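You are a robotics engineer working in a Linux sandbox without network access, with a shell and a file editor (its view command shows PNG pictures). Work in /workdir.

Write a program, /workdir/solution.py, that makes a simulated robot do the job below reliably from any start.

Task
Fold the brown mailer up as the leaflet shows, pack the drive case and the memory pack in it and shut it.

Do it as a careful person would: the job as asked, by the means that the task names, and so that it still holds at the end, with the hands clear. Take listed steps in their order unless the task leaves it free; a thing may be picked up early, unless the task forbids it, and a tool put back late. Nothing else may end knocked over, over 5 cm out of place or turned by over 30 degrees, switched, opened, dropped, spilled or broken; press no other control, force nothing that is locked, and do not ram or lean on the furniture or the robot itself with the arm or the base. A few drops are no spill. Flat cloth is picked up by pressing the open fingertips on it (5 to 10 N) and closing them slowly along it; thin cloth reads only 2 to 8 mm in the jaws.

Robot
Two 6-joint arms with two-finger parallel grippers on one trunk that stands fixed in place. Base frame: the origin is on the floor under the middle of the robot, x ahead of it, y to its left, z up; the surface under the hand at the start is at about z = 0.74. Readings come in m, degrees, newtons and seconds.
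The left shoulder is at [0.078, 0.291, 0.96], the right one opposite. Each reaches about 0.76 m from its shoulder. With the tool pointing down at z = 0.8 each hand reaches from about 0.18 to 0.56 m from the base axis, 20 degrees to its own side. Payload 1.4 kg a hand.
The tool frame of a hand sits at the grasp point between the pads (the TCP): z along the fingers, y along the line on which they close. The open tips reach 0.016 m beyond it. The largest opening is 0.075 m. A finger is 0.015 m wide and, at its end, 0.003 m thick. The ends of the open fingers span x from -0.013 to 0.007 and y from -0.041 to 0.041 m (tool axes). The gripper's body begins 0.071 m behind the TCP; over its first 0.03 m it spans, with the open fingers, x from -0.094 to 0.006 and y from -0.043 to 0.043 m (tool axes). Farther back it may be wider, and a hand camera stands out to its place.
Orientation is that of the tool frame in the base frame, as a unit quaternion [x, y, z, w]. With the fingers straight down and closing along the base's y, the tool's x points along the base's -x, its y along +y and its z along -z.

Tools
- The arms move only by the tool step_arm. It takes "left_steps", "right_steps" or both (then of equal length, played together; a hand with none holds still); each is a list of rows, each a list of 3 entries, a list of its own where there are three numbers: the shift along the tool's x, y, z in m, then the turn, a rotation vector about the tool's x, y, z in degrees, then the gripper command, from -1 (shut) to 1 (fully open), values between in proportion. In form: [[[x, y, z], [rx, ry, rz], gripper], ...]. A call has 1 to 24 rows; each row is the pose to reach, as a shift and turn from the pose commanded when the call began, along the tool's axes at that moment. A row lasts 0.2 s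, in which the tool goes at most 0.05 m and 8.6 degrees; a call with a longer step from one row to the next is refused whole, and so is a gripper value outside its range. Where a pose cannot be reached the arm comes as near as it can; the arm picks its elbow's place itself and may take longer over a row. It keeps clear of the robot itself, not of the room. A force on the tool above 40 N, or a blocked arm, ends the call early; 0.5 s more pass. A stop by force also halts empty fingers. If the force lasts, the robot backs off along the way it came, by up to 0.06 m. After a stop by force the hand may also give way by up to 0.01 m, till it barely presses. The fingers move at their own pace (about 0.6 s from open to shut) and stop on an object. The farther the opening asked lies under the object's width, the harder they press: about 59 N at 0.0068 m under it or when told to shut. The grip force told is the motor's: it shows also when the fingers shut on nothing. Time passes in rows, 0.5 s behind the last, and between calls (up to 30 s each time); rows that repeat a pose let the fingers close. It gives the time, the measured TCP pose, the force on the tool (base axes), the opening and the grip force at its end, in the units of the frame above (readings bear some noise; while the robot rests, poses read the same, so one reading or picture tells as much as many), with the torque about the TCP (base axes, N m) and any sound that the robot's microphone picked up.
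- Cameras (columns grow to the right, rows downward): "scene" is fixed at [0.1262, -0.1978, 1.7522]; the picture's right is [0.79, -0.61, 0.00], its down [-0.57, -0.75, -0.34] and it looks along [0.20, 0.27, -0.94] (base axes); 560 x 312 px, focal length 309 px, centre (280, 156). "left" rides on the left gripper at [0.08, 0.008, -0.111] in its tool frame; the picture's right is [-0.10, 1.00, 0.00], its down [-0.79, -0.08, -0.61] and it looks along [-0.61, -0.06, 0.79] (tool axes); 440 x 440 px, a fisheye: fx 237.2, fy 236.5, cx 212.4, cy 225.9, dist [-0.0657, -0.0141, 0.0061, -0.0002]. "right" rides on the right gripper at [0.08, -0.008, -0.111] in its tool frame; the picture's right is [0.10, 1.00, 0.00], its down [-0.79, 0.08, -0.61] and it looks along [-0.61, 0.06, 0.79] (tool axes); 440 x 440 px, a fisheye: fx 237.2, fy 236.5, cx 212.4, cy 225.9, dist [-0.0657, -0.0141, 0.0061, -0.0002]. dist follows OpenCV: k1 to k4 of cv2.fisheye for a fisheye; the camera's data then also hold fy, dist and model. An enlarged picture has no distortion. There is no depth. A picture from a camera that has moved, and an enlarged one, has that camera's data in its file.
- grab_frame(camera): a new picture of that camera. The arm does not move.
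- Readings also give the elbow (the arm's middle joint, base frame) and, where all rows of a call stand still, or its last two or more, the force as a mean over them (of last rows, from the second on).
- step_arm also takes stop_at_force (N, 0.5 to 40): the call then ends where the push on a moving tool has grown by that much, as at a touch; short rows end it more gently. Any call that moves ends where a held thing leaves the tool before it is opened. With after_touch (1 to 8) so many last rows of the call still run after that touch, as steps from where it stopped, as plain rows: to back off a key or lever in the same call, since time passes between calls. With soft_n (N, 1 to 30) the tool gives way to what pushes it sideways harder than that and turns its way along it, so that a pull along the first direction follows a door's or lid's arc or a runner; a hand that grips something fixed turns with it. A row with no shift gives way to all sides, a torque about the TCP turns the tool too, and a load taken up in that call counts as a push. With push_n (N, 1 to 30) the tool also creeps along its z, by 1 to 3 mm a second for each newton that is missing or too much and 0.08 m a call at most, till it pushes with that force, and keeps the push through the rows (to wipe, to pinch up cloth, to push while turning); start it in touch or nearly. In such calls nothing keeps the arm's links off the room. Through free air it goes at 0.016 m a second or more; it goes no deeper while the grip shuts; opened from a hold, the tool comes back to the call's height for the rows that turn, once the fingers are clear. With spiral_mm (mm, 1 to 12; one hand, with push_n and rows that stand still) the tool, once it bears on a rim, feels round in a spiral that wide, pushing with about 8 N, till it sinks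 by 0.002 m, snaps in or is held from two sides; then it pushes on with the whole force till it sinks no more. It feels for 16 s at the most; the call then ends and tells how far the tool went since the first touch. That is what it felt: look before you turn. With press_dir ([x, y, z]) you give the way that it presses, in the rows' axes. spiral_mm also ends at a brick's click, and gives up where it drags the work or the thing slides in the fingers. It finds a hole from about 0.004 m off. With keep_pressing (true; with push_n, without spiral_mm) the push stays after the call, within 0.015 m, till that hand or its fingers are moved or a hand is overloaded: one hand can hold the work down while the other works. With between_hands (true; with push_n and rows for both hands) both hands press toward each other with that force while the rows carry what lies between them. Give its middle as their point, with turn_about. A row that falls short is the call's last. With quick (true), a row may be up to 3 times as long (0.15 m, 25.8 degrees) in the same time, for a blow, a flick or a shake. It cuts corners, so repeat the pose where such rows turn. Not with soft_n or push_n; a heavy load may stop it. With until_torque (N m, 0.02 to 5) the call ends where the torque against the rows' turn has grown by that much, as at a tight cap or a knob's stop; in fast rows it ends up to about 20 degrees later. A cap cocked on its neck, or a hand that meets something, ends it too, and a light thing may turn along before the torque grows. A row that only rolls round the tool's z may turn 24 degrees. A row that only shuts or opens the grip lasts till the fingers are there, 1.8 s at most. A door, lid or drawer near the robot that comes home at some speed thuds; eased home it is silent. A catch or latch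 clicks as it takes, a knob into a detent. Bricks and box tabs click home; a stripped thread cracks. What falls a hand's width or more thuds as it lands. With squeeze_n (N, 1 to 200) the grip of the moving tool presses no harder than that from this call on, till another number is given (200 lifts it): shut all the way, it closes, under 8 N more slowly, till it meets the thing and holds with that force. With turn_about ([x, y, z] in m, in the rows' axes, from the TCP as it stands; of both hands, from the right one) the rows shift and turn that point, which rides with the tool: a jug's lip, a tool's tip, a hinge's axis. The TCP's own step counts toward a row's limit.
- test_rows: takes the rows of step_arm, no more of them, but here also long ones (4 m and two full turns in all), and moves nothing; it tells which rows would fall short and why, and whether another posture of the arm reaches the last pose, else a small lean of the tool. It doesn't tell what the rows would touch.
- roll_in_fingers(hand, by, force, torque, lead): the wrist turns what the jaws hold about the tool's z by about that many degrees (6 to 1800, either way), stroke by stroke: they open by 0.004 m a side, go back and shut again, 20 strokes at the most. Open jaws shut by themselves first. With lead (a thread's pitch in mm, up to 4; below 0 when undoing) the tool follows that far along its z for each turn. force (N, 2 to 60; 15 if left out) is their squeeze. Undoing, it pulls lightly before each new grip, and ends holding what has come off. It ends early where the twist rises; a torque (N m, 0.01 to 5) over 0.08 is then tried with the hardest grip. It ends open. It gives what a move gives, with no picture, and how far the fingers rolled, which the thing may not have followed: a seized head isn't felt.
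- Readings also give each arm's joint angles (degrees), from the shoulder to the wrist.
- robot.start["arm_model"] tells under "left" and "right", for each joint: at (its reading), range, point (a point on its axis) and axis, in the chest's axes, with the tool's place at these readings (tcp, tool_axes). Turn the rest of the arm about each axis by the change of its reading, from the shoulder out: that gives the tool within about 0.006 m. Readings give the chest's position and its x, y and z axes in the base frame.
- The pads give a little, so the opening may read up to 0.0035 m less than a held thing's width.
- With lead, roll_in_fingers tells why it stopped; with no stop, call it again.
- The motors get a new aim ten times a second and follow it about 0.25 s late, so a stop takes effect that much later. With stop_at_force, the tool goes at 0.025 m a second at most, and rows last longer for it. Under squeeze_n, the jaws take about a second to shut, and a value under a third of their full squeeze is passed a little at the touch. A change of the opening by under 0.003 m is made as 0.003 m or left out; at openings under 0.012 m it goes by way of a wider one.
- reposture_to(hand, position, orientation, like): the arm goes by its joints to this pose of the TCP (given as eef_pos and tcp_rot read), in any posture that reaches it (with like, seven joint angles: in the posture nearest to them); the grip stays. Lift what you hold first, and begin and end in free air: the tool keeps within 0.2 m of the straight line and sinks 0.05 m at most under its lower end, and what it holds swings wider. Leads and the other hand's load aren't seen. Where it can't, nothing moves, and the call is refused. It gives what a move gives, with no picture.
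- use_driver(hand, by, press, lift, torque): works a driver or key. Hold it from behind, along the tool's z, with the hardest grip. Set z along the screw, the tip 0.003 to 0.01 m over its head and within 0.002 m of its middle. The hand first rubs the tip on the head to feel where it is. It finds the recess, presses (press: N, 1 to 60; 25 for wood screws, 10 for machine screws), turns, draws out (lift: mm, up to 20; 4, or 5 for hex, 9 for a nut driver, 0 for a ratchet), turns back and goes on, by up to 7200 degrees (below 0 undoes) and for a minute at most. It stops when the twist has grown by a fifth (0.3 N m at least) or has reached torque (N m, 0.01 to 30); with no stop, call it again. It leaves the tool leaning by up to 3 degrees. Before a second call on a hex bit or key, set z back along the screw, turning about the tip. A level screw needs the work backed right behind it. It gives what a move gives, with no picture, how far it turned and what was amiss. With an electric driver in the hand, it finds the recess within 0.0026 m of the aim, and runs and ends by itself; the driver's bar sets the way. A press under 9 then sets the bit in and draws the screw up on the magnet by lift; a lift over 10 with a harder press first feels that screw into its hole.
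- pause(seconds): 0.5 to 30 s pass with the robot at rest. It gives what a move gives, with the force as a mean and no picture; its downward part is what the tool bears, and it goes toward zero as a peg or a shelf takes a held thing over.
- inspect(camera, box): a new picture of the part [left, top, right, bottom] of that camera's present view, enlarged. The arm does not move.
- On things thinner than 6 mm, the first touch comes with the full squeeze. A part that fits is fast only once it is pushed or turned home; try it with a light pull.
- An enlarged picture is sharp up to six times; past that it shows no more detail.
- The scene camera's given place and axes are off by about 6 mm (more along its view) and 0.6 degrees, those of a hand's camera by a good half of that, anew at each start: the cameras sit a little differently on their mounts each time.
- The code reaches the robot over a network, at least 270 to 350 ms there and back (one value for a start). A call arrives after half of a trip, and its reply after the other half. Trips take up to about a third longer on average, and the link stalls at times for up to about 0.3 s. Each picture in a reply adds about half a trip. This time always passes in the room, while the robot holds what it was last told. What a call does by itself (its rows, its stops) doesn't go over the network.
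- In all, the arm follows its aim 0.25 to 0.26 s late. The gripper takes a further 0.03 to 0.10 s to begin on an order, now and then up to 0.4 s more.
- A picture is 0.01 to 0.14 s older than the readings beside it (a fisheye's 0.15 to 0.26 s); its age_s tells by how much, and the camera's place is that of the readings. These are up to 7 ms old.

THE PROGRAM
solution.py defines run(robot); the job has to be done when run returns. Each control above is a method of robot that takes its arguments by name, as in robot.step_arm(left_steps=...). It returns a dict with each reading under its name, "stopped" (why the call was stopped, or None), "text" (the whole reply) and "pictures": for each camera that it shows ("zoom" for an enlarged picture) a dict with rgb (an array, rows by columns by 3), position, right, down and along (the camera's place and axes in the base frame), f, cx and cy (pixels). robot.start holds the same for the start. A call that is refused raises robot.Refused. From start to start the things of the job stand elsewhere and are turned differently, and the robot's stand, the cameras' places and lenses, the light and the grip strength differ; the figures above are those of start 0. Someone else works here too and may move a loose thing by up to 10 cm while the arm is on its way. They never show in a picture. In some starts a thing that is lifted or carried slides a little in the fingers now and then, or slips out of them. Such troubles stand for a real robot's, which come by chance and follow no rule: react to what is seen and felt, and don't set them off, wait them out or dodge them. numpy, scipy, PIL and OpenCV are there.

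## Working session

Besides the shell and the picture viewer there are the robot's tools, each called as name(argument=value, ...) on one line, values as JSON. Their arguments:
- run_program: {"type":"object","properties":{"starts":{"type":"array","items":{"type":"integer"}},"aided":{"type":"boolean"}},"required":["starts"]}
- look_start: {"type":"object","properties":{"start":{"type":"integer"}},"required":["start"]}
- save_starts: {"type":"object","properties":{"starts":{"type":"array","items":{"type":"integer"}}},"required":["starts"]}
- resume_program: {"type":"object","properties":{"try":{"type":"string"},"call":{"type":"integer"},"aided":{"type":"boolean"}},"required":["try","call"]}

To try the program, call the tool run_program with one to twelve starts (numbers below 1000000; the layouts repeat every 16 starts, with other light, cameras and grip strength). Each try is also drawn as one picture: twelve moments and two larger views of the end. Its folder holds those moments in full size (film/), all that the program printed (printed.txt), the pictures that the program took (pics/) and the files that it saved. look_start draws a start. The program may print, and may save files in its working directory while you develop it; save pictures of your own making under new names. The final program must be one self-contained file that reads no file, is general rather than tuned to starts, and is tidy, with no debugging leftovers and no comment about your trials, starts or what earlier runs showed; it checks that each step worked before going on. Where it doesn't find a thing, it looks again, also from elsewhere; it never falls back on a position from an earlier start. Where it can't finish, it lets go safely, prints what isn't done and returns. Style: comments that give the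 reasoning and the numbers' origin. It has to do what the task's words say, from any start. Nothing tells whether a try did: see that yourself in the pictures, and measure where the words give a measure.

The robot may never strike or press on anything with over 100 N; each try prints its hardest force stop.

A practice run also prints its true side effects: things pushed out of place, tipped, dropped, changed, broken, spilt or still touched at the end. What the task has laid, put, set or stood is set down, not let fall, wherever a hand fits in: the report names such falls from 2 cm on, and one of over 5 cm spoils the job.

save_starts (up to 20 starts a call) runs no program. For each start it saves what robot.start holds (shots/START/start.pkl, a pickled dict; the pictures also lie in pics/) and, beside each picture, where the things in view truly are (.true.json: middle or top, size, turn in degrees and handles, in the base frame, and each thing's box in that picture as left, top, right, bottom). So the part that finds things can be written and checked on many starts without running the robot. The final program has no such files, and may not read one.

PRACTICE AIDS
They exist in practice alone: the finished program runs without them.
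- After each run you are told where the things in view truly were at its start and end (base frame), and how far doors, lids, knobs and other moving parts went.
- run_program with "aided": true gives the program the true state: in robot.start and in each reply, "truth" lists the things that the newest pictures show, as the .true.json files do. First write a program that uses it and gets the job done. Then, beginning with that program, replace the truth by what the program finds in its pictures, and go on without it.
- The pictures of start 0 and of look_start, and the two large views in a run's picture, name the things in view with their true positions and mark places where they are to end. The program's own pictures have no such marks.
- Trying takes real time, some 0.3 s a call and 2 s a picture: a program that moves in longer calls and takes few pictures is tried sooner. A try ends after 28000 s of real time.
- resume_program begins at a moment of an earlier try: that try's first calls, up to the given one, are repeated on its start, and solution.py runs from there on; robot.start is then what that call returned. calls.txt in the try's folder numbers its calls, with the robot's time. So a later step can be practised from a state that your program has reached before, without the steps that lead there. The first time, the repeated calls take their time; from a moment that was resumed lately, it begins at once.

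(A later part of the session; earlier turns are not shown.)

```bash
cd /workdir; cat dev/src/70_work.py dev/src/80_run.py; cat dev/src/50_rig.py
```

```text
# ------------------------------------------------------------------ what all steps share

BENCH = (420, 0, 0)     # where the mailer is worked on once its walls stand: in both arms' reach


class Work:
    """The robot at the mailer. Figures are for the left side (1) and mirrored for the right (-1)."""

    def __init__(self, rig):
        self.rig, self.arm = rig, {1: rig.left, -1: rig.right}
        self.box = self.table = None
        self.items = [Item("memory pack", (84, 44, 17), white=True, squeeze=16, turn=0, lean=30, roll=0),
                      Item("drive case", (104, 38, 16), white=False, squeeze=20, turn=90, lean=8, roll=14)]
        self.holder = self.in_hand = None       # the arm that holds the mailer, and the mailer in its frame
        self.again = 0                          # how often the present step has failed

    def way(self, side, v):
        """A direction given in the mailer's frame, in the base frame."""
        return self.box.frame[:3, :3] @ np.multiply(v, (1, side, 1))

    def things(self, but=None):
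        """Points on all that the hands must keep off."""
        return np.concatenate([self.box.points(), self.table.points] + [
            item.points() for item in self.items if item.place is not None and item is not but])

    def reach(self, side, T, grip=None):
        """The way to T through free air."""
        arm = self.arm[side]
        arm.grip = arm.grip if grip is None else grip
        return free_way(self.rig, arm, T, self.things())

    def go(self, side, T, grip=None):
        """Take an empty hand to T; that also lifts any limit on its squeeze."""
        self.rig.move({self.arm[side]: self.reach(side, T, grip) + [T]}, squeeze_n=200)

    def stand_by(self, side):
        """Go beside the mailer, out of the other hand's way and with the camera on the work."""
        self.go(side, Mailer(BENCH).hand(side, (0, 230, 110), -60, 20, -90))
        if self.arm[side].adrift:
            self.rig.find_command(self.arm[side])

    def rise(self, side, by):
        arm = self.arm[side]
        self.rig.move({arm: [(arm.goal, arm.load / 2), arm.goal] + stroke(arm.goal, shifted(arm.goal, by * Z), 20)})

    def back_off(self):
        """Let go of everything and stand by. A hand that is held up tries the next way out."""
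        self.rig.carrying = self.holder = None
        for side, arm in self.arm.items():
            T, grip = arm.goal, grip_for(min(arm.opening + 16, 75))
            with suppress(Failed):
                self.rig.move({arm: [(T, arm.load / 2), T] + [(T, NO_LOAD, grip)] * 3})
            for out in (-50 * T[:3, 2], 50 * Z):
                with suppress(Failed):
                    self.rig.move({arm: stroke(arm.goal, shifted(arm.goal, out), 12)})
                    break
        for side in self.arm:
            with suppress(Failed):
                self.stand_by(side)

    def come_down(self, side, T, force, grip):
        """Bring the fingertips down to T from above and press there."""
        over = shifted(T, 30 * Z)
        self.rig.move({self.arm[side]: self.reach(side, over, grip) + [over] + stroke(over, T, 7)
                       + [(T, -f * Z) for f in steps(0, force, 6)]})

    def hold_floor(self, side, spot, heading, lean, toward, force):
        """Hold flat card down. Each millimetre of error in height adds a newton, so the reading has the last word."""
        self.come_down(side, self.box.hand(side, (*spot, THICK), heading, lean, toward), force, SHUT)
        excess = self.arm[side].force[2] - force
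        if abs(excess) > 2.5:
            self.press(side, force - np.clip(excess, -5, 12))

    def press(self, side, force):
        arm = self.arm[side]
        self.rig.move({arm: [(arm.goal, (arm.load[2] - force) / 2 * Z), (arm.goal, -force * Z)]})

    def dwell(self, seconds):
        """Hold still: a crease takes its set, 0.6 of the angle held, within a few seconds."""
        self.rig.pause(seconds)

    def look(self, expected=None):
        """Measure where the mailer is, and the folds named in `expected`, which gives their likely angles."""
        rig, box = self.rig, self.box
        self.track()
        box.fold.update(expected or {})
        views = [] if rig.scene_fix is None else [rig.overview(box.points())]
        fit_mailer(box, views + [rig.look(arm) for arm in rig.arms], list(expected or {}), self.table)
        if self.holder:
            self.in_hand = inv(self.holder.loaded_pose()) @ box.frame

    def review(self, *names):
        """Measure folds that should be as they last were."""
        self.look({name: self.box.fold[name] for name in names})

    def pinched(self, side, what):
        """Check that the shut hand has one thickness of card in it."""
        require(0.8 < self.arm[side].opening < 5, f"the fingers missed {what}")

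    def hold(self, side):
        """From now on the mailer goes with this hand, which is shut on it."""
        arm = self.arm[side]
        arm.goal = arm.loaded_pose()
        self.holder, self.in_hand = arm, inv(arm.goal) @ self.box.frame

    def track(self):
        """Take the mailer's place from the hand that holds it."""
        if self.holder:
            T = self.holder.loaded_pose()
            yaw, grip = place_of(T @ self.in_hand)[2], inv(self.in_hand)[:3, 3]
            self.box.place = np.r_[(T[:3, 3] - rot(Z, yaw) @ grip)[:2], yaw]

    def carry(self, place):
        """Slide the held mailer to `place`."""
        self.rig.move({self.holder: [F @ inv(self.in_hand)
                                     for F in stroke(self.box.frame, on_table(*place), 10, 3)]})
        self.track()

    def let_go(self, side, by):
        """Take the load off, or the hand would jump; then open and draw back along the fingers."""
        arm = self.arm[side]
        self.rig.move({arm: [(arm.goal, arm.load / 2), arm.goal] + [(arm.goal, NO_LOAD, grip_for(24))] * 3
                       + stroke(arm.goal, arm.goal @ pose(-by * Z), 15)})
        if self.holder is arm:
            self.holder = None

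    def tipped(self, corner, sideways, forward):
        """The motion that tips the lying mailer up about a corner: left side and lid go up."""
        M, R = self.box.frame, rot(-Y, forward) @ rot(X, sideways)
        return M @ pose(corner - R @ corner, R) @ inv(M)

    def against(self, T, force):
        """The holding hand's waypoint that takes up a force of the other hand's tips at T."""
        arm, level = self.holder, force * (1, 1, 0)
        lever = (apply(T, TIP * Z) - apply(arm.goal, TIP * Z)) / 1000
        return arm.goal, np.r_[arm.load[2] * Z - 0.7 * level, -0.7 * cross(lever, level) * Z]

    def push(self, arm, path):
        """Move through (pose, force, grip) waypoints while the holding hand braces."""
        paths = {arm: path}
        if self.holder:
            paths[self.holder] = [self.against(T, force) for T, force, _ in path]
        self.rig.move(paths)
        self.track()


# ------------------------------------------------------------------ the job

class Job(Walls, Packing, Lid):
    def make_room(self):
        self.clear_away(self.drag_frames(self.flat_place()))

    def agenda(self):
        """What is to be done, in the leaflet's order: (words, method, arguments)."""
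        return [("making room round the mailer", self.make_room),
                ("creasing the front and back wall", self.crease),
                ("standing the front wall up", self.stand_front),
                ("standing the back wall up", self.stand_back),
                ("folding the left ears in", self.fold_ears, 1),
                ("closing the left side", self.close_side, 1),
                ("folding the right ears in", self.fold_ears, -1),
                ("closing the right side", self.close_side, -1),
                ("pressing the sides home", self.press_home),
                ("packing the memory pack", self.pack_memory),
                ("packing the drive case", self.pack_drive),
                ("folding the flap", self.fold_flap),
                ("folding the left wing", self.fold_wing, 1),
                ("folding the right wing", self.fold_wing, -1),
                ("shutting the lid", self.shut)]

    def succeeds(self, words, step, *arguments):
        """Run a step. After a failure the hands let go, and it begins anew with a look at how things are."""
        keep(self, step.__name__ + ''.join('LR'[a < 0] for a in arguments))  # dbg
        for self.again in range(4):
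            try:
                step(*arguments)
                return True
            except (Failed, ValueError) as why:     # the latter from a fit that had nothing to go on
                print(f"Trouble in {words}: {why}.")
                trouble()  # dbg
                self.back_off()
        return False

    def do(self, agenda):
        for i, step in enumerate(agenda):
            if not self.succeeds(*step):
                print("Not done: " + ", ".join(words for words, *_ in agenda[i:]) + ".")
                return
        print("The mailer is folded, packed and shut.")


def run(robot):
    job = Job(Rig(robot))
    try:
        job.box, job.table = survey(job.rig)
    except Failed as why:
        print(f"Nothing is done: {why}.")
        return
    job.do(job.agenda())
# ------------------------------------------------------------------ moving

DOWN = np.diag([-1.0, 1.0, -1.0])       # fingers straight down, camera toward the robot
NO_LOAD = np.zeros(3)
OPEN, SHUT = 1.0, -1.0


def grip_for(opening):
    return opening / 37.5 - 1


def hand(tip, heading, lean=0.0, toward=0.0):
    """Tool pose with the fingertips at `tip`.

    The camera looks toward `heading` (degrees about z); the fingers point down, and by `lean`
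    degrees toward the direction `toward`.
    """
    R = rot(rot(Z, toward) @ -Y, lean) @ rot(Z, heading) @ DOWN
    return pose(np.asarray(tip, float) - TIP * R[:, 2], R)


def stroke(A, B, speed, turn=6.0):
    """Poses on the straight way from A to B, `speed` mm or `turn` degrees from row to row."""
    mm, deg = apart(A, B)
    n = max(1, int(np.ceil(max(mm / speed, deg / turn))))
    return [blend(A, B, (i + 1) / n) for i in range(n)]


def step_row(shift, grip):
    """A row of step_arm, from a pose in the frame of the tool as it was last commanded."""
    return [(shift[:3, 3] / 1000).tolist(), (rotvec(shift[:3, :3]) / DEG).tolist(), grip]


class Rig:
    """Both arms, moved by true poses, and the cameras."""

    def __init__(self, robot):
        self.robot = robot
        self.left, self.right = self.arms = [Arm(n, robot.start) for n in ("left", "right")]
        self.clicks = 0
        self.carrying = None        # side, item and the hand's pose where it took that item
        self.scene = View(robot.start["pictures"]["scene"])
        self.scene_fix = None       # sets that camera's stated pose right, once it has seen the blank
        self.take(robot.start)

    def send(self, commands, **options):
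        """Play motor commands, {arm: [(angles, grip), ...]}; the shorter list waits at its end."""
        todo, length = dict(commands), max(map(len, commands.values()))
        done = 0
        while done < length:
            rows, origins, counts = self.rows(todo, done, length)
            try:
                self.take(self.robot.step_arm(**options, **{
                    arm.name + "_steps": [step_row(inv(origins[arm]) @ T, grip) for T, _, grip in part]
                    for arm, part in rows.items()}))
            except self.robot.Refused as refusal:
                self.halted()
                raise Failed(refusal) from refusal
            for arm, part in rows.items():
                arm.sent = arm.ideal_angles(*part[-1][:2])[0]
            why = self.reply["stopped"] or ""
            if not why and "out of reach" not in self.reply["text"]:
                done = counts[-1]
                continue
            why = why or re.search(".*out of reach.*", self.reply["text"])[0]
            print("stopped:", why)  # dbg
            for arm in self.arms:       # a stop makes the measured poses the commanded ones
                todo.setdefault(arm, [(arm.sent, arm.grip)])
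                arm.sent = arm.q.copy()
            if "left the tool" not in why or self.carrying:
                self.halted()
                raise Failed(why)
            # Card that only brushed both open fingers counts as a held thing: just go on.
            done = ([done] + counts)[int(re.search(r"row (\d+)", why)[1]) - 1]

    def halted(self):
        for arm in self.arms:
            arm.sent, arm.aim, arm.goal = arm.q.copy(), arm.q.copy(), arm.true_pose()
            arm.load, arm.adrift = NO_LOAD, True

    def pause(self, seconds):
        self.take(self.robot.pause(seconds=seconds))
        if self.reply["stopped"]:
            print("stopped:", self.reply["stopped"])  # dbg
            self.halted()

    @staticmethod
    def rows(commands, first, length):
        """Up to 24 rows within the limits of 50 mm and 8.6 degrees, from command `first` on.

        Also returns the poses they begin from and, for each row, how many commands it completes.
        """
        origins = {arm: arm.chain(arm.sent)[0] for arm in commands}
        rows, counts, last = {arm: [] for arm in commands}, [], dict(origins)
        for i in range(first, min(length, first + 24)):
            now = {arm: c[min(i, len(c) - 1)] for arm, c in commands.items()}
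            ends = {arm: arm.chain(q)[0] for arm, (q, _) in now.items()}
            n = max(len(stroke(last[arm], ends[arm], 48, 8.3)) for arm in now)
            for arm, (q, grip) in now.items():
                rows[arm] += [(blend(last[arm], ends[arm], (k + 1) / n), q, float(grip)) for k in range(n)]
            counts, last = counts + [i] * (n - 1) + [i + 1], ends
        return {arm: part[:24] for arm, part in rows.items()}, origins, counts[:24]

    def take(self, reply):
        self.reply = reply
        heard = re.search(r"heard: .*", reply["text"])
        if heard:
            print(heard[0])  # dbg
            self.clicks += heard[0].count("click")
        for arm in self.arms:
            arm.read(reply)

    def move(self, paths, **options):
        """Take each arm through its waypoints: poses, or (pose, load) or (pose, load, grip)."""
        commands, before = {}, {arm: dict(vars(arm)) for arm in paths}
        for arm, path in paths.items():
            commands[arm] = []
            for point in path:
                T, load, arm.grip = (*point, arm.grip)[:3] if isinstance(point, tuple) \
                    else (point, NO_LOAD, arm.grip)
                q, miss = arm.command_for(T, load)
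                if miss > 5:
                    for other, state in before.items():
                        vars(other).update(state)
                    raise Failed(f"the {arm.name} hand does not reach {T[:3, 3].round()}")
                commands[arm].append((np.clip(q, arm.low, arm.high), arm.grip))
        self.send(commands, **options)

    def settle(self, arm):
        """In free air: nudge the joints that stuck short of their aim."""
        for _ in range(3):
            off = np.linalg.norm(arm.tip_error())
            arm.adrift |= off > 12
            require(off < 12, f"something is in the {arm.name} hand's way")     # friction explains 7 mm
            if off < 0.8:
                return
            short = arm.aim - arm.q
            way = np.where(np.abs(short) > 0.05 * DEG, np.sign(short), 0)
            q = np.where(way == 0, arm.sent, np.where(
                way == arm.way, arm.sent + short, arm.aim + 0.8 * arm.FRICTION * way))
            arm.way = np.where(way == 0, arm.way, way)
            arm.aim = arm.angles_for(arm.goal, arm.aim)[0]
            self.send({arm: [(q, arm.grip)]})

    def find_command(self, arm):
        """In free air: rows count from the commanded pose, which no reading gives.

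        It lies midway between where the joints come to rest from one side and from the other.
        """
        centre, rests = arm.sent, []
        for way in (-1, 1):
            arm.way = way * np.array([1, 1, -1, 1, 1, 1])
            self.send({arm: [(q, arm.grip) for q in (centre - k * DEG * arm.way for k in (2.5, 2.5, 1.5, 0.7, 0))]})
            rests.append(arm.q)
        print('adrift', arm.name, (np.mean(rests, 0) - arm.sent) / DEG, (rests[0] - rests[1]) / DEG / 2)  # dbg
        arm.sent, arm.aim, arm.goal, arm.adrift = np.mean(rests, 0), arm.q.copy(), arm.true_pose(), False

    def look(self, arm):
        """A picture from a hand's camera, with the calibrated pose of that camera."""
        reply = self.robot.grab_frame(camera=arm.name)
        saw(reply)  # dbg
        view = View(reply["pictures"][arm.name])
        view.arm, view.q = arm, arm.ideal_angles(view.camera @ inv(arm.mount), arm.q)[0]
        view.way = np.tanh((arm.sent - view.q) / 0.002)
        T = arm.loaded_pose() if arm.load.any() else arm.true_pose(view.q, view.way)
        view.camera = T @ arm.camera_seat()
        for each in self.arms:
            hide_arm(view, each, T if each is arm else each.true_pose())
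        return view

    def overview(self, P=None):
        """A picture from the scene camera, enlarged to what surrounds the points P."""
        if P is None:
            reply = self.robot.grab_frame(camera="scene")
        else:
            uv, size = self.scene.project(P), self.scene.light.shape[::-1]
            low, high = np.clip(uv.min(0) - 22, 0, np.subtract(size, 60)), np.clip(uv.max(0) + 22, 60, size)
            reply = self.robot.inspect(camera="scene", box=[int(c) for c in (*low, *high)])
        saw(reply)  # dbg
        view = View(reply["pictures"]["scene" if P is None else "zoom"])
        if self.scene_fix is not None:
            view.camera = self.scene_fix @ view.camera
        for arm in self.arms:
            hide_arm(view, arm, arm.true_pose())
        return view
```

```bash
cd /workdir; ls runs | tail -30; for d in runs/103_*; do echo $d; grep -E "over [0-9]|ridge" $d/out.txt | cut -c1-220; done
```

```text
097_start137
097_start138
097_start139
097_start141
097_start142
097_start143
102_start129
102_start200
102_start202
102_start203
102_start204
102_start205
102_start212
102_start227
102_start230
102_start247
102_start254
102_start274
103_start201
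103_start207
103_start208
103_start210
103_start211
103_start213
103_start216
103_start219
103_start220
103_start228
103_start229
103_start232
runs/103_start201
   over 86.4 [-22.2 -85.6  74.9] [-0. -0.  0.] innerR=99
   ridge [-22.  -81.9  64. ] [ 1. -0. 21.] front=89 topR=95 innerR=86
   over 90.9 [-21.2  88.3  76.1] [ 2. -1. -0.] innerL=99
   ridge [-23.9  88.4  64.5] [-1. -1. 21.] topL=95 innerL=86
runs/103_start207
   over 87.8 [-22.5 -88.3  73.7] [2. 0. 0.] innerR=99
   ridge [-21.9 -84.3  64.7] [ 1. -0. 22.] topR=95 innerR=86
   over 90.2 [-19.9  88.3  74.9] [ 2. -1. -1.] 
   ridge [-23.2  87.   66.5] [-1. -0. 23.] topL=94 innerL=86
runs/103_start208
   over 87.3 [-23.  -86.3  75. ] [ 2.  1. -1.] front=88
   ridge [-22.5 -83.6  63.3] [ 0.  0. 20.] topR=95 innerR=86
   over 91.3 [-21.8  89.3  75.6] [ 0.  0. -1.] 
   ridge [-23.5  87.7  63.6] [ 1. -1. 21.] topL=95 innerL=86
runs/103_start210
   over 86.4 [-21.4 -85.2  76.5] [ 0. -0.  1.] front=88
   ridge [-22.  -83.1  66.4] [ 1. -1. 22.] topR=94 innerR=86
   over 87.9 [-20.8  85.2  76.3] [-0. -1. -0.] innerL=99
   ridge [-24.4  83.4  60.7] [ 3. -1. 20.] topL=95 innerL=86
runs/103_start211
   over 86.6 [-21.9 -85.1  75.8] [-1. -0. -0.] 
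   ridge [-23.  -83.4  64.9] [ 1.  0. 20.] topR=95 innerR=86
   over 91.2 [-26.4  91.1  72.9] [-1.  1. -1.] innerL=99
   ridge [-24.   87.3  62.3] [ 0. -1. 21.] topL=95 innerL=86
runs/103_start213
   over 87.3 [-22.3 -86.7  74.3] [ 1.  1. -0.] 
   ridge [-23.3 -87.2  63.3] [ 0. -0. 22.] topR=91 innerR=89
   over 90.4 [-21.8  90.8  73.9] [ 2. -2. -0.] front=89
   ridge [-23.1  88.8  63.4] [ 1. -1. 21.] topL=88 innerL=93
runs/103_start216
   over 88.7 [-23.6 -87.6  74.6] [-2. -1. -1.] innerR=99
   ridge [-21.5 -85.8  64.4] [ 1.  1. 22.] front=89 topR=95 innerR=86
   over 90.8 [-24.   90.3  74. ] [-1.  1. -2.] innerL=99
   ridge [-22.4  87.6  66.4] [-1. -0. 24.] topL=94 innerL=86
runs/103_start219
   over 86.9 [-21.6 -85.2  73.5] [ 2.  1. -1.] innerR=99
   ridge [-25.5 -83.6  62.6] [ 1. -0. 22.] topR=93 innerR=87
   over 92.2 [-23.6  91.4  75.4] [-3.  1.  0.] front=89 innerL=98
   ridge [-23.1  90.2  64.7] [ 0. -1. 22.] topL=92 innerL=88 innerR=89
runs/103_start220
   over 88.4 [-24.  -87.1  74.9] [-5. -1.  1.] 
   ridge [-24.3 -85.3  61.9] [ 0. -1. 20.] front=89 topR=92 innerR=88
   over 91.3 [-22.2  88.8  73.3] [ 2. -2.  0.] innerL=99
   ridge [-26.8  88.4  62.2] [-0.  0. 22.] topL=94 innerL=86
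runs/103_start228
   over 87.1 [-21.4 -85.4  75.1] [-2.  0.  0.] 
   ridge [-22.8 -83.8  64.2] [ 0.  0. 21.] topR=95 innerR=86
   over 91.2 [-21.1  88.1  76.1] [ 1. -1. -1.] 
   ridge [-22.2  86.7  63. ] [ 1. -2. 21.] topL=95 innerL=86
runs/103_start229
   over 87.8 [-22.5 -88.7  75.7] [-1.  0. -1.] 
   ridge [-24.8 -88.4  63.4] [ 1.  1. 22.] 
   over 91.0 [-22.9  90.7  74.9] [ 2. -2. -1.] 
   ridge [-23.   87.4  65. ] [ 1. -1. 22.] front=89 topL=94 innerL=87
runs/103_start232
   over 89.2 [-21.7 -87.7  75.5] [-0. -0. -1.] front=89 innerR=99
   ridge [-24.6 -89.   64.5] [ 0.  1. 22.] topR=89 innerR=91
   over 91.0 [-20.8  88.7  76.7] [ 2. -1.  0.] 
   ridge [-22.4  88.   67.4] [-1.  0. 23.] topL=87 innerL=94
```

```bash
cd /workdir; cat dev/build.sh; cat dev/devutil.py; ls dev
```

```text
#!/bin/bash
# build.sh experiment.py [state.pkl]
cd /workdir
cat dev/src/[1-8]*.py dev/devutil.py > solution.py
if [ -n "$2" ]; then echo "STATE='$(base64 -w0 $2)'" >> solution.py; fi
cat $1 >> solution.py
python3 -m py_compile solution.py
# ---- development helpers
import pickle, base64, sys, zlib
np.set_printoptions(precision=1,suppress=True,linewidth=200)
def tname(k):
    if isinstance(k,tuple): return 'brown mailer '+('left ' if k[1]>0 else 'right ')+{'outer':'outer wall','top':'wall top','inner':'inner wall','wing':'lid wing'}.get(k[0],k[0])
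    return 'brown mailer '+{'front':'front wall','back':'back wall','flap':'tuck flap'}.get(k,k)
def short(k): return (k[0].replace('front ear','fe').replace('back ear','be')+('L' if k[1]>0 else 'R')) if isinstance(k,tuple) else k
def truth_of(r): return {t['name']:t for t in r.get('truth',[])}
class D: G=None; T={}; fresh={}; seen={}; n=0; t=0; calls=0
def saw(r):
    T=truth_of(r); D.T.update(T); D.fresh.update(T); D.t=r.get('t',D.t)
def changes(T):
    new=[k for k in PANELS if tname(k) in T and abs(T[tname(k)]['now']-D.seen.get(k,0))>1.9]
    D.seen.update({k:T[tname(k)]['now'] for k in new})
    return ' '.join(f"{short(k)}={D.seen[k]:.0f}" for k in new)
def true_frame(T):
    m=T.get('brown mailer')
    if not m: return None
    A=[(0,0)];B=[m['centre'][:2]]
    for k,p in (('front',(-54,0)),('back',(54,0)),(('outer',1),(0,93)),(('outer',-1),(0,-93))):
        if tname(k) in T: A.append(p);B.append(T[tname(k)]['pivot'][:2])
    A=np.array(A,float);B=np.array(B)*1000; a=A-A.mean(0);b=B-B.mean(0); y0=(m['yaw']+90)*DEG
    yaw=np.degrees(np.arctan2((a[:,0]*b[:,1]-a[:,1]*b[:,0]).sum()+8000*np.sin(y0),(a*b).sum()+8000*np.cos(y0)))
    return on_table(*(B.mean(0)-rot(Z,yaw)[:2,:2]@A.mean(0)),yaw)
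def true_state(T):
    F=true_frame(T)
    if F is None or D.G is None: return None,{}
    return place_of(D.G@F),{'floor':T['brown mailer']['tilt'],**{k:T[tname(k)]['now'] for k in PANELS if tname(k) in T}}
def packed(views): return [dict(lens={**v.lens,'rgb':cv2.imencode('.png',v.rgb)[1]},camera=v.camera,open=np.packbits(v.open)) for v in views]
def unpacked(vs):
    out=[]
    for d in vs:
        v=View({**d['lens'],'rgb':cv2.imdecode(d['lens']['rgb'],1)},d['camera']); v.open=np.unpackbits(d['open'])[:v.open.size].reshape(v.open.shape)>0; out.append(v)
    return out
def print(*a,**k):
    import builtins
    with open('out.txt','a') as f: builtins.print(*a,**k,file=f)
    if a and str(a[0]).startswith(('Trouble','Not','The mailer','Calibrating')): builtins.print(*a,**k)
def surveyed(place,views):
    F=true_frame(D.T)
    if F is not None: D.G=on_table(*place)@inv(F); print('G',place-place_of(F))
    pickle.dump(dict(views=packed(views),place=place,truth=D.T,G=D.G),open('survey.pkl','wb')); D.fresh={}
def keep(w,name):
    print(f'--- {name} t={D.t:.0f} call {D.calls}')
    t=w.table
    d=dict(arms=[a.__dict__ for a in w.rig.arms],fix=w.rig.scene_fix,lens={**w.rig.scene.lens,'rgb':None},box=w.box.__dict__,items=[i.__dict__ for i in w.items],G=D.G,
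           top=np.packbits(t.top),leaf=np.packbits(t.leaflet==0),points=np.float32(t.points),holder=w.holder and w.holder.side,in_hand=w.in_hand)
    open(name+'.pkl','wb').write(zlib.compress(pickle.dumps(d)))
def restore(robot,blob,cls=None):
    d=pickle.loads(zlib.decompress(base64.b64decode(blob)))
    def new(c,x): o=c.__new__(c); o.__dict__.update(x); return o
    rig=new(Rig,dict(robot=robot,arms=[new(Arm,{'adrift':False,**x}) for x in d['arms']],clicks=0,carrying=None,scene_fix=d['fix'],scene=View({**d['lens'],'rgb':np.zeros((312,560,3),np.uint8)})))
    rig.left,rig.right=rig.arms; D.G=d['G']
    if robot: rig.take(robot.start)
    p=Plan(); un=lambda b:np.unpackbits(b)[:p.shape[0]*p.shape[1]].reshape(p.shape)>0
    table=new(Table,dict(plan=p,top=un(d['top']),inside=p.distance(~un(d['top']))-14,leaflet=p.distance(un(d['leaf'])),points=d['points']))
    w=Job(rig); w.box,w.table,w.items=new(Mailer,d['box']),table,[new(Item,{'packed':None,**x}) for x in d['items']]
    w.holder,w.in_hand=d['holder'] and w.arm[d['holder']],d['in_hand']
    return w
def trouble():
    import traceback
    print('  TROUBLE at',[f.name for f in traceback.extract_tb(sys.exc_info()[2])][1:-1],'call',D.calls)
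def resume(robot,name,count=99):
    w=restore(robot,STATE); S=w.agenda(); i=[s[1].__name__+''.join('LR'[a<0] for a in s[2:]) for s in S].index(name); w.do(S[i:i+count]); return w
def note(w,arm,label,pt=(0,0,TIP)):
    print('  ',label,apply(inv(w.box.frame),apply(arm.loaded_pose(),pt)),np.round(w.box.frame[:3,:3].T@arm.force),changes(truth_of(w.rig.reply)))
def true_item(name):
    t=D.T.get(name)
    if t and D.G is not None: return place_of(D.G@on_table(t['centre'][0]*1000,t['centre'][1]*1000,t['yaw']))
def item_error(w,item,place):
    p=true_item(item.name)
    if p is not None: return np.r_[(place-p)[:2],wrap(place[2]-p[2],180)]
def dump_item(w,item,view,label):
    D.m=getattr(D,'m',0)+1
    pickle.dump(dict(views=packed([view]),name=item.name,label=label,box=w.box.__dict__,place=true_item(item.name),truth=D.T.get(item.name)),open(f'item{D.m:02d}.pkl','wb'))
def in_box(w):
    for it in w.items:
        p=true_item(it.name)
        if p is not None: print('  in box',it.name,place_of(inv(D.G@true_frame(D.T))@on_table(*p)),D.T[it.name]['centre'][2],D.T[it.name]['tilt'])
USE_TRUTH=False
fit_really=globals().get('fit_mailer')
def fit_mailer(box,views,folds,*a,**k):
    D.n+=1; place,fold=true_state(D.fresh); was=box.place.copy(); f=sys._getframe(2)
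    label=f"{type(f.f_locals.get('self')).__name__}.{f.f_code.co_name}+{f.f_lineno-f.f_code.co_firstlineno}"
    pickle.dump(dict(views=packed(views),box=box.__dict__,folds=folds,place=place,fold=fold,label=label,truth=D.fresh,G=D.G),open(f'look{D.n:02d}.pkl','wb'))
    try: out=fit_really(box,views,folds,*a,**k)
    except Failed:
        print('NOT RECOGNISED',box.quality[0]); out=dict.fromkeys(folds,0)
        if not USE_TRUTH: raise
    seen=' '.join(f"{short(k)}:{box.fold[k]:.0f}"+(f"({box.fold[k]-fold[k]:+.0f})" if k in fold else '') for k in folds)
    print(f'L{D.n}',label,box.place,'' if place is None else f'err {box.place-place}',seen,'q',getattr(box,'quality',[0])[0],'|',changes(D.fresh))
    if USE_TRUTH and place is not None:
        box.place=place; box.fold.update({k:v for k,v in fold.items() if k!='floor' or k in folds})
    D.fresh={}
    return out
class Counted:
    def __init__(s,r): s.r=r; s.start=r.start; s.Refused=r.Refused
    def __getattr__(s,n):
        def call(**k):
            D.calls+=1; r=getattr(s.r,n)(**k); D.t=r.get('t',D.t)
            f=sys._getframe(1); names=[]
            while f and len(names)<6: names.append(f.f_code.co_name); f=f.f_back
            open('log.txt','a').write(f"#{D.calls} {n} {names} {[(a,len(b) if isinstance(b,list) else b) for a,b in k.items()]}\n{r['text'][:1500] if n=='step_arm' else ''}\n"); return r
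        return call
run_really=run
def run(robot):
    try: run_really(Counted(robot))
    except Failed as e:
        import traceback,builtins
        for p in (print,builtins.print): p('FAILED',e,[f.name for f in traceback.extract_tb(e.__traceback__)][2:-1])
a1.py
a2.py
a3.py
bodyB.pkl
build.sh
cal.pkl
cal1.py
cal2.py
cal3.py
cal4.py
cal5.py
cast.py
cast2.py
clear.py
col.py
col2.py
devutil.py
dry.py
e1.py
e10.py
e11.py
e12.py
e13.py
e14.py
e15.py
e16.py
e17.py
e18.py
e19.py
e2.py
e20.py
e21.py
e22.py
e23.py
e24.py
e25.py
e26.py
e27.py
e28.py
e29.py
e3.py
e30.py
e31.py
e32.py
e33.py
e34.py
e35.py
e36.py
e37.py
e38.py
e39.py
e4.py
e40.py
e5.py
e6.py
e7.py
e8.py
e9.py
edges.py
edges2.py
final.py
fit0.py
ft.py
fv.py
geo.py
it0.py
last.sh
lg.py
lib0.py
mont.py
off.py
outl.py
p1.py
p10.py
p11.py
p12.py
p13.py
p14.py
p15.py
p2.py
p3.py
p4.py
p5.py
p6.py
p7.py
p8.py
p9.py
pr.sh
rect1.py
rect2.py
rolls.py
src
src_083
src_086
src_097
src_103
src_old
sub.py
sv1.py
sv2.py
sv3.py
sv4.py
sv5.py
sv6.py
sv7.py
tip0.py
tip1.py
tr.py
v.py
x0.py
x1.py
x2.py
x3.py
x4.py
x5.py
```

```bash
cd /workdir; cat dev/sub.py; grep -h "^search" runs/10[23]_*/out.txt | awk '{print $2, $NF}' | sort | uniq -c | awk '{printf "%s %s x%s; ", $2,$3,$1}'; echo; grep -n -A28 "def find" dev/src/4*.py | sed -n 1,90p
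```

```text
def sub(f,a,b,n=1):
    f=f if '/' in f else __import__('glob').glob(f'/workdir/dev/src/{f}*')[0]
    s=open(f).read(); assert s.count(a)>=1,(f,a); open(f,'w').write(s.replace(a,b) if n==0 else s.replace(a,b,n))
def cut(f,a,b,new):
    """replace from the text a up to (not including) the text b (None: the end)"""
    f=f if '/' in f else __import__('glob').glob(f'/workdir/dev/src/{f}*')[0]
    s=open(f).read(); i=s.index(a); j=len(s) if b is None else s.index(b,i+1); open(f,'w').write(s[:i]+new+s[j:])
drive 0.27 x1; drive 0.29 x1; drive 0.34 x2; drive 0.47 x1; drive 0.53 x1; drive 0.54 x1; drive 0.6 x1; drive 0.67 x1; drive 0.71 x1; drive 0.74 x2; drive 0.76 x1; drive 0.77 x4; drive 0.78 x5; drive 0.79 x3; drive 0.8 x4; drive 0.81 x2; drive 0.82 x2; memory 0.38 x1; memory 0.44 x3; memory 0.45 x2; memory 0.5 x2; memory 0.51 x2; memory 0.54 x1; memory 0.67 x1; memory 0.68 x1; memory 0.69 x1; memory 0.71 x1; memory 0.73 x2; memory 0.75 x1; memory 0.76 x1; memory 0.77 x2; memory 0.78 x2; memory 0.8 x3; memory 0.81 x2; memory 0.82 x1; memory 0.83 x1; memory 0.84 x2; memory 0.85 x3; memory 0.86 x1; 
dev/src/44_survey.py:54:def find_blank(view):
dev/src/44_survey.py-55-    """The flat blank's rough place, and the match's score."""
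dev/src/44_survey.py-56-    plan = Plan()
dev/src/44_survey.py-57-    return plan.match(plan.lay(view, 1.0 * view.card - view.mat), BLANK, range(-180, 180, 4))
dev/src/44_survey.py-58-
dev/src/44_survey.py-59-
dev/src/44_survey.py-60-class Table:
dev/src/44_survey.py-61-    """Where the mat ends, and where the leaflet stands on it."""
dev/src/44_survey.py-62-
dev/src/44_survey.py-63-    def __init__(self, views, blank):
dev/src/44_survey.py-64-        self.plan = plan = Plan()
dev/src/44_survey.py-65-        votes = sum(plan.lay(view, view.mat) for view in views)
dev/src/44_survey.py-66-        green = cv2.morphologyEx(np.uint8(votes > 0.7), cv2.MORPH_OPEN, np.ones((5, 5)))
dev/src/44_survey.py-67-        hull = cv2.convexHull(np.float32(plan.xy[largest_blob(green | plan.cover(BLANK, blank))]))
dev/src/44_survey.py-68-        self.top = plan.cover([hull[:, 0]])
dev/src/44_survey.py-69-        # Seen from the robot, the table's green front face passes for 14 mm more of its top.
dev/src/44_survey.py-70-        self.inside = plan.distance(~self.top) - 14
dev/src/44_survey.py-71-        # The leaflet is the largest patch of the top in which no camera sees the mat or the blank.
dev/src/44_survey.py-72-        covered = self.top & (green == 0) & (plan.distance(plan.cover(BLANK, blank)) > 8)
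dev/src/44_survey.py-73-        leaflet = largest_blob(cv2.morphologyEx(np.uint8(covered), cv2.MORPH_OPEN, np.ones((7, 7))))
dev/src/44_survey.py-74-        self.leaflet = plan.distance(leaflet)
dev/src/44_survey.py-75-        columns = np.nonzero(leaflet.any(0))[0][::3]
dev/src/44_survey.py-76-        foot = plan.xy[leaflet.argmax(0)[columns], columns]
dev/src/44_survey.py-77-        # Its sheet rises 255 mm while it leans back by 155.
dev/src/44_survey.py-78-        self.points = np.concatenate([np.c_[foot + (155 * f, 0), np.full(len(foot), TABLE + 255 * f)]
dev/src/44_survey.py-79-                                      for f in np.linspace(0, 1, 22)])
dev/src/44_survey.py-80-
dev/src/44_survey.py-81-    def behind(self, view):
dev/src/44_survey.py-82-        """Where the view has the mat for its background."""
--
dev/src/44_survey.py:128:    def find(self, view, plan, allowed=True, level=0.0, turns=None):
dev/src/44_survey.py-129-        """The item's place in the plan and the match's score, which is 0.7 to 0.9 where it shows well."""
dev/src/44_survey.py-130-        turns = np.arange(-90, 90, 1.5 * plan.cell) if turns is None else turns
dev/src/44_survey.py-131-        place, score = plan.match(plan.lay(view, self.evidence(view), level + 0.8 * self.size[2]),
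dev/src/44_survey.py-132-                                  [self.outline], turns, allowed)
dev/src/44_survey.py-133-        # The item's sides are lost in its shadow; only the rim of its top is sharp.
dev/src/44_survey.py-134-        image = np.log(view.light + 20), view.brown
dev/src/44_survey.py-135-        for step in (1, 0.5):
dev/src/44_survey.py-136-            for axis in rot(Z, place[2]).T[[1, 2, 0]]:
dev/src/44_survey.py-137-                place = max((place + k * step * axis for k in range(-5, 6)),
dev/src/44_survey.py-138-                            key=lambda x: self.contrast(view, image, shifted(on_table(*x), (level + self.size[2]) * Z)))
dev/src/44_survey.py-139-        return place, score
dev/src/44_survey.py-140-
dev/src/44_survey.py-141-
```

```bash
cd /workdir; sed -n '/--- pack_drive/,/--- fold_flap/p' runs/103_start213/out.txt | cut -c1-200; grep -B1 -A8 "^search" runs/103_start201/out.txt | cut -c1-200 | head -40
```

```text
--- pack_drive t=680 call 331
over drive case [510.9 351.7  -9.5] 0.8 [-2.  -0.5  0.7]
   drive case 37.8 [ 88.9 356.4  -0.9] [-1. -0.  1.] 
L27 Job.put+16 [422.7  -5.2   0.9] err [-1.3 -0.5  0.3]  q 0.83 | 
   over [11.  30.3 28.4] [ 0.  0. -2.] 
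   low [10.7 29.7 26.1] [-1.  0. 10.] 
Trouble in packing the drive case: the drive case does not go down beside the pack.
  TROUBLE at ['pack_drive'] call 358
   down [ 92.  357.   13.7] [1. 1. 9.] 
L28 Job.lies_inside+4 [422.8   7.6  -0.6] err [-0.2  0.5  0.3]  q 0.86 | 
  in box memory pack [  1.7 -49.4  -0.5] 0.751 0
  in box drive case [ 85.9 348.4 170.5] 0.748 0
inside [ -1.7 -63.7  34.5] 0.33 [ -92.5 -408.3   44.1]
search drive case [664.2 360.1  72. ] 0.29
search drive case [488.5 350.2 -13. ] 0.27
search drive case [511.5 339.8 -11.5] 0.53
search drive case [507.7 349.6 -10.5] 0.67
over drive case [511.6 351.2 -10. ] 0.79 [-1.4 -0.9  0.2]
   drive case 37.8 [ 81.6 343.8  -1.1] [-3.  0.  1.] 
L29 Job.put+16 [421.8   7.2  -0.2] err [-1.2 -0.   0.6]  q 0.81 | 
   over [ 8.5 32.  27.9] [-3.  1. -1.] 
   low [ 6.2 34.4 11.8] [-0.  0.  3.] 
   down [ 9.  27.8 11.4] [-2.  3.  4.] 
L30 Job.lies_inside+4 [422.8   7.6  -0.6] err [-0.2  0.4  0.3]  q 0.85 | back=89
  in box memory pack [  1.6 -51.8  -0.3] 0.751 0
  in box drive case [ 8.7 24.3 90.7] 0.751 0
inside [ 6.8 22.6 90. ] 0.78 [-2.3 -1.3 -0.4]
--- fold_flap t=840 call 421
--- make_room t=83 call 45
search memory pack [ 315.8 -467.8  -20.3] 0.73
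search drive case [691.5 256.  -66. ] 0.6
shift memory pack [ 315.8 -467.8  -20.3] [ 320. -464.   70.]
over memory pack [ 317.5 -466.3  -16.9] 0.8 [1.9 0.1 0.2]
   memory pack 43.2 [ 225.4 -293.5    2.5] [-1.  1.  4.] 
   down [ 224.5 -289.3    2.4] [ 0. -0.  5.] 
Trouble in making room round the mailer: there is no room to put the drive case aside.
  TROUBLE at ['make_room', 'clear_away', 'shift'] call 61
search memory pack [ 738.4 -492.4  -49.5] 0.44
search memory pack [403.2 234.3  14. ] 0.51
search memory pack [ 318.  -462.6   70. ] 0.82
search drive case [398.8 250.5  45.5] 0.34
search drive case [413.4 234.   14. ] 0.74
shift drive case [413.4 234.   14. ] [308. 292. -10.]
over drive case [414.4 232.   14. ] 0.77 [-0.4 -1.4  0.1]
   drive case 37.6 [-142.4  308.7    0.5] [ 1. -0.  0.] 
   down [-266.4  286.     0.3] [-2. -1.  6.] 
--- crease t=170 call 90
L1 Job.slide+6 [326.8 -11.7 -35.4] err [-1.6 -0.   0. ]  q 0.95 | 
L2 Job.slide+6 [333.3  -2.1 -35.2] err [-1.1  0.3  0.2]  q 0.95 | 
L3 Job.crease+9 [333.6  -0.7 -35.4] err [-0.8  1.7 -0. ]  q 0.91 | 
```

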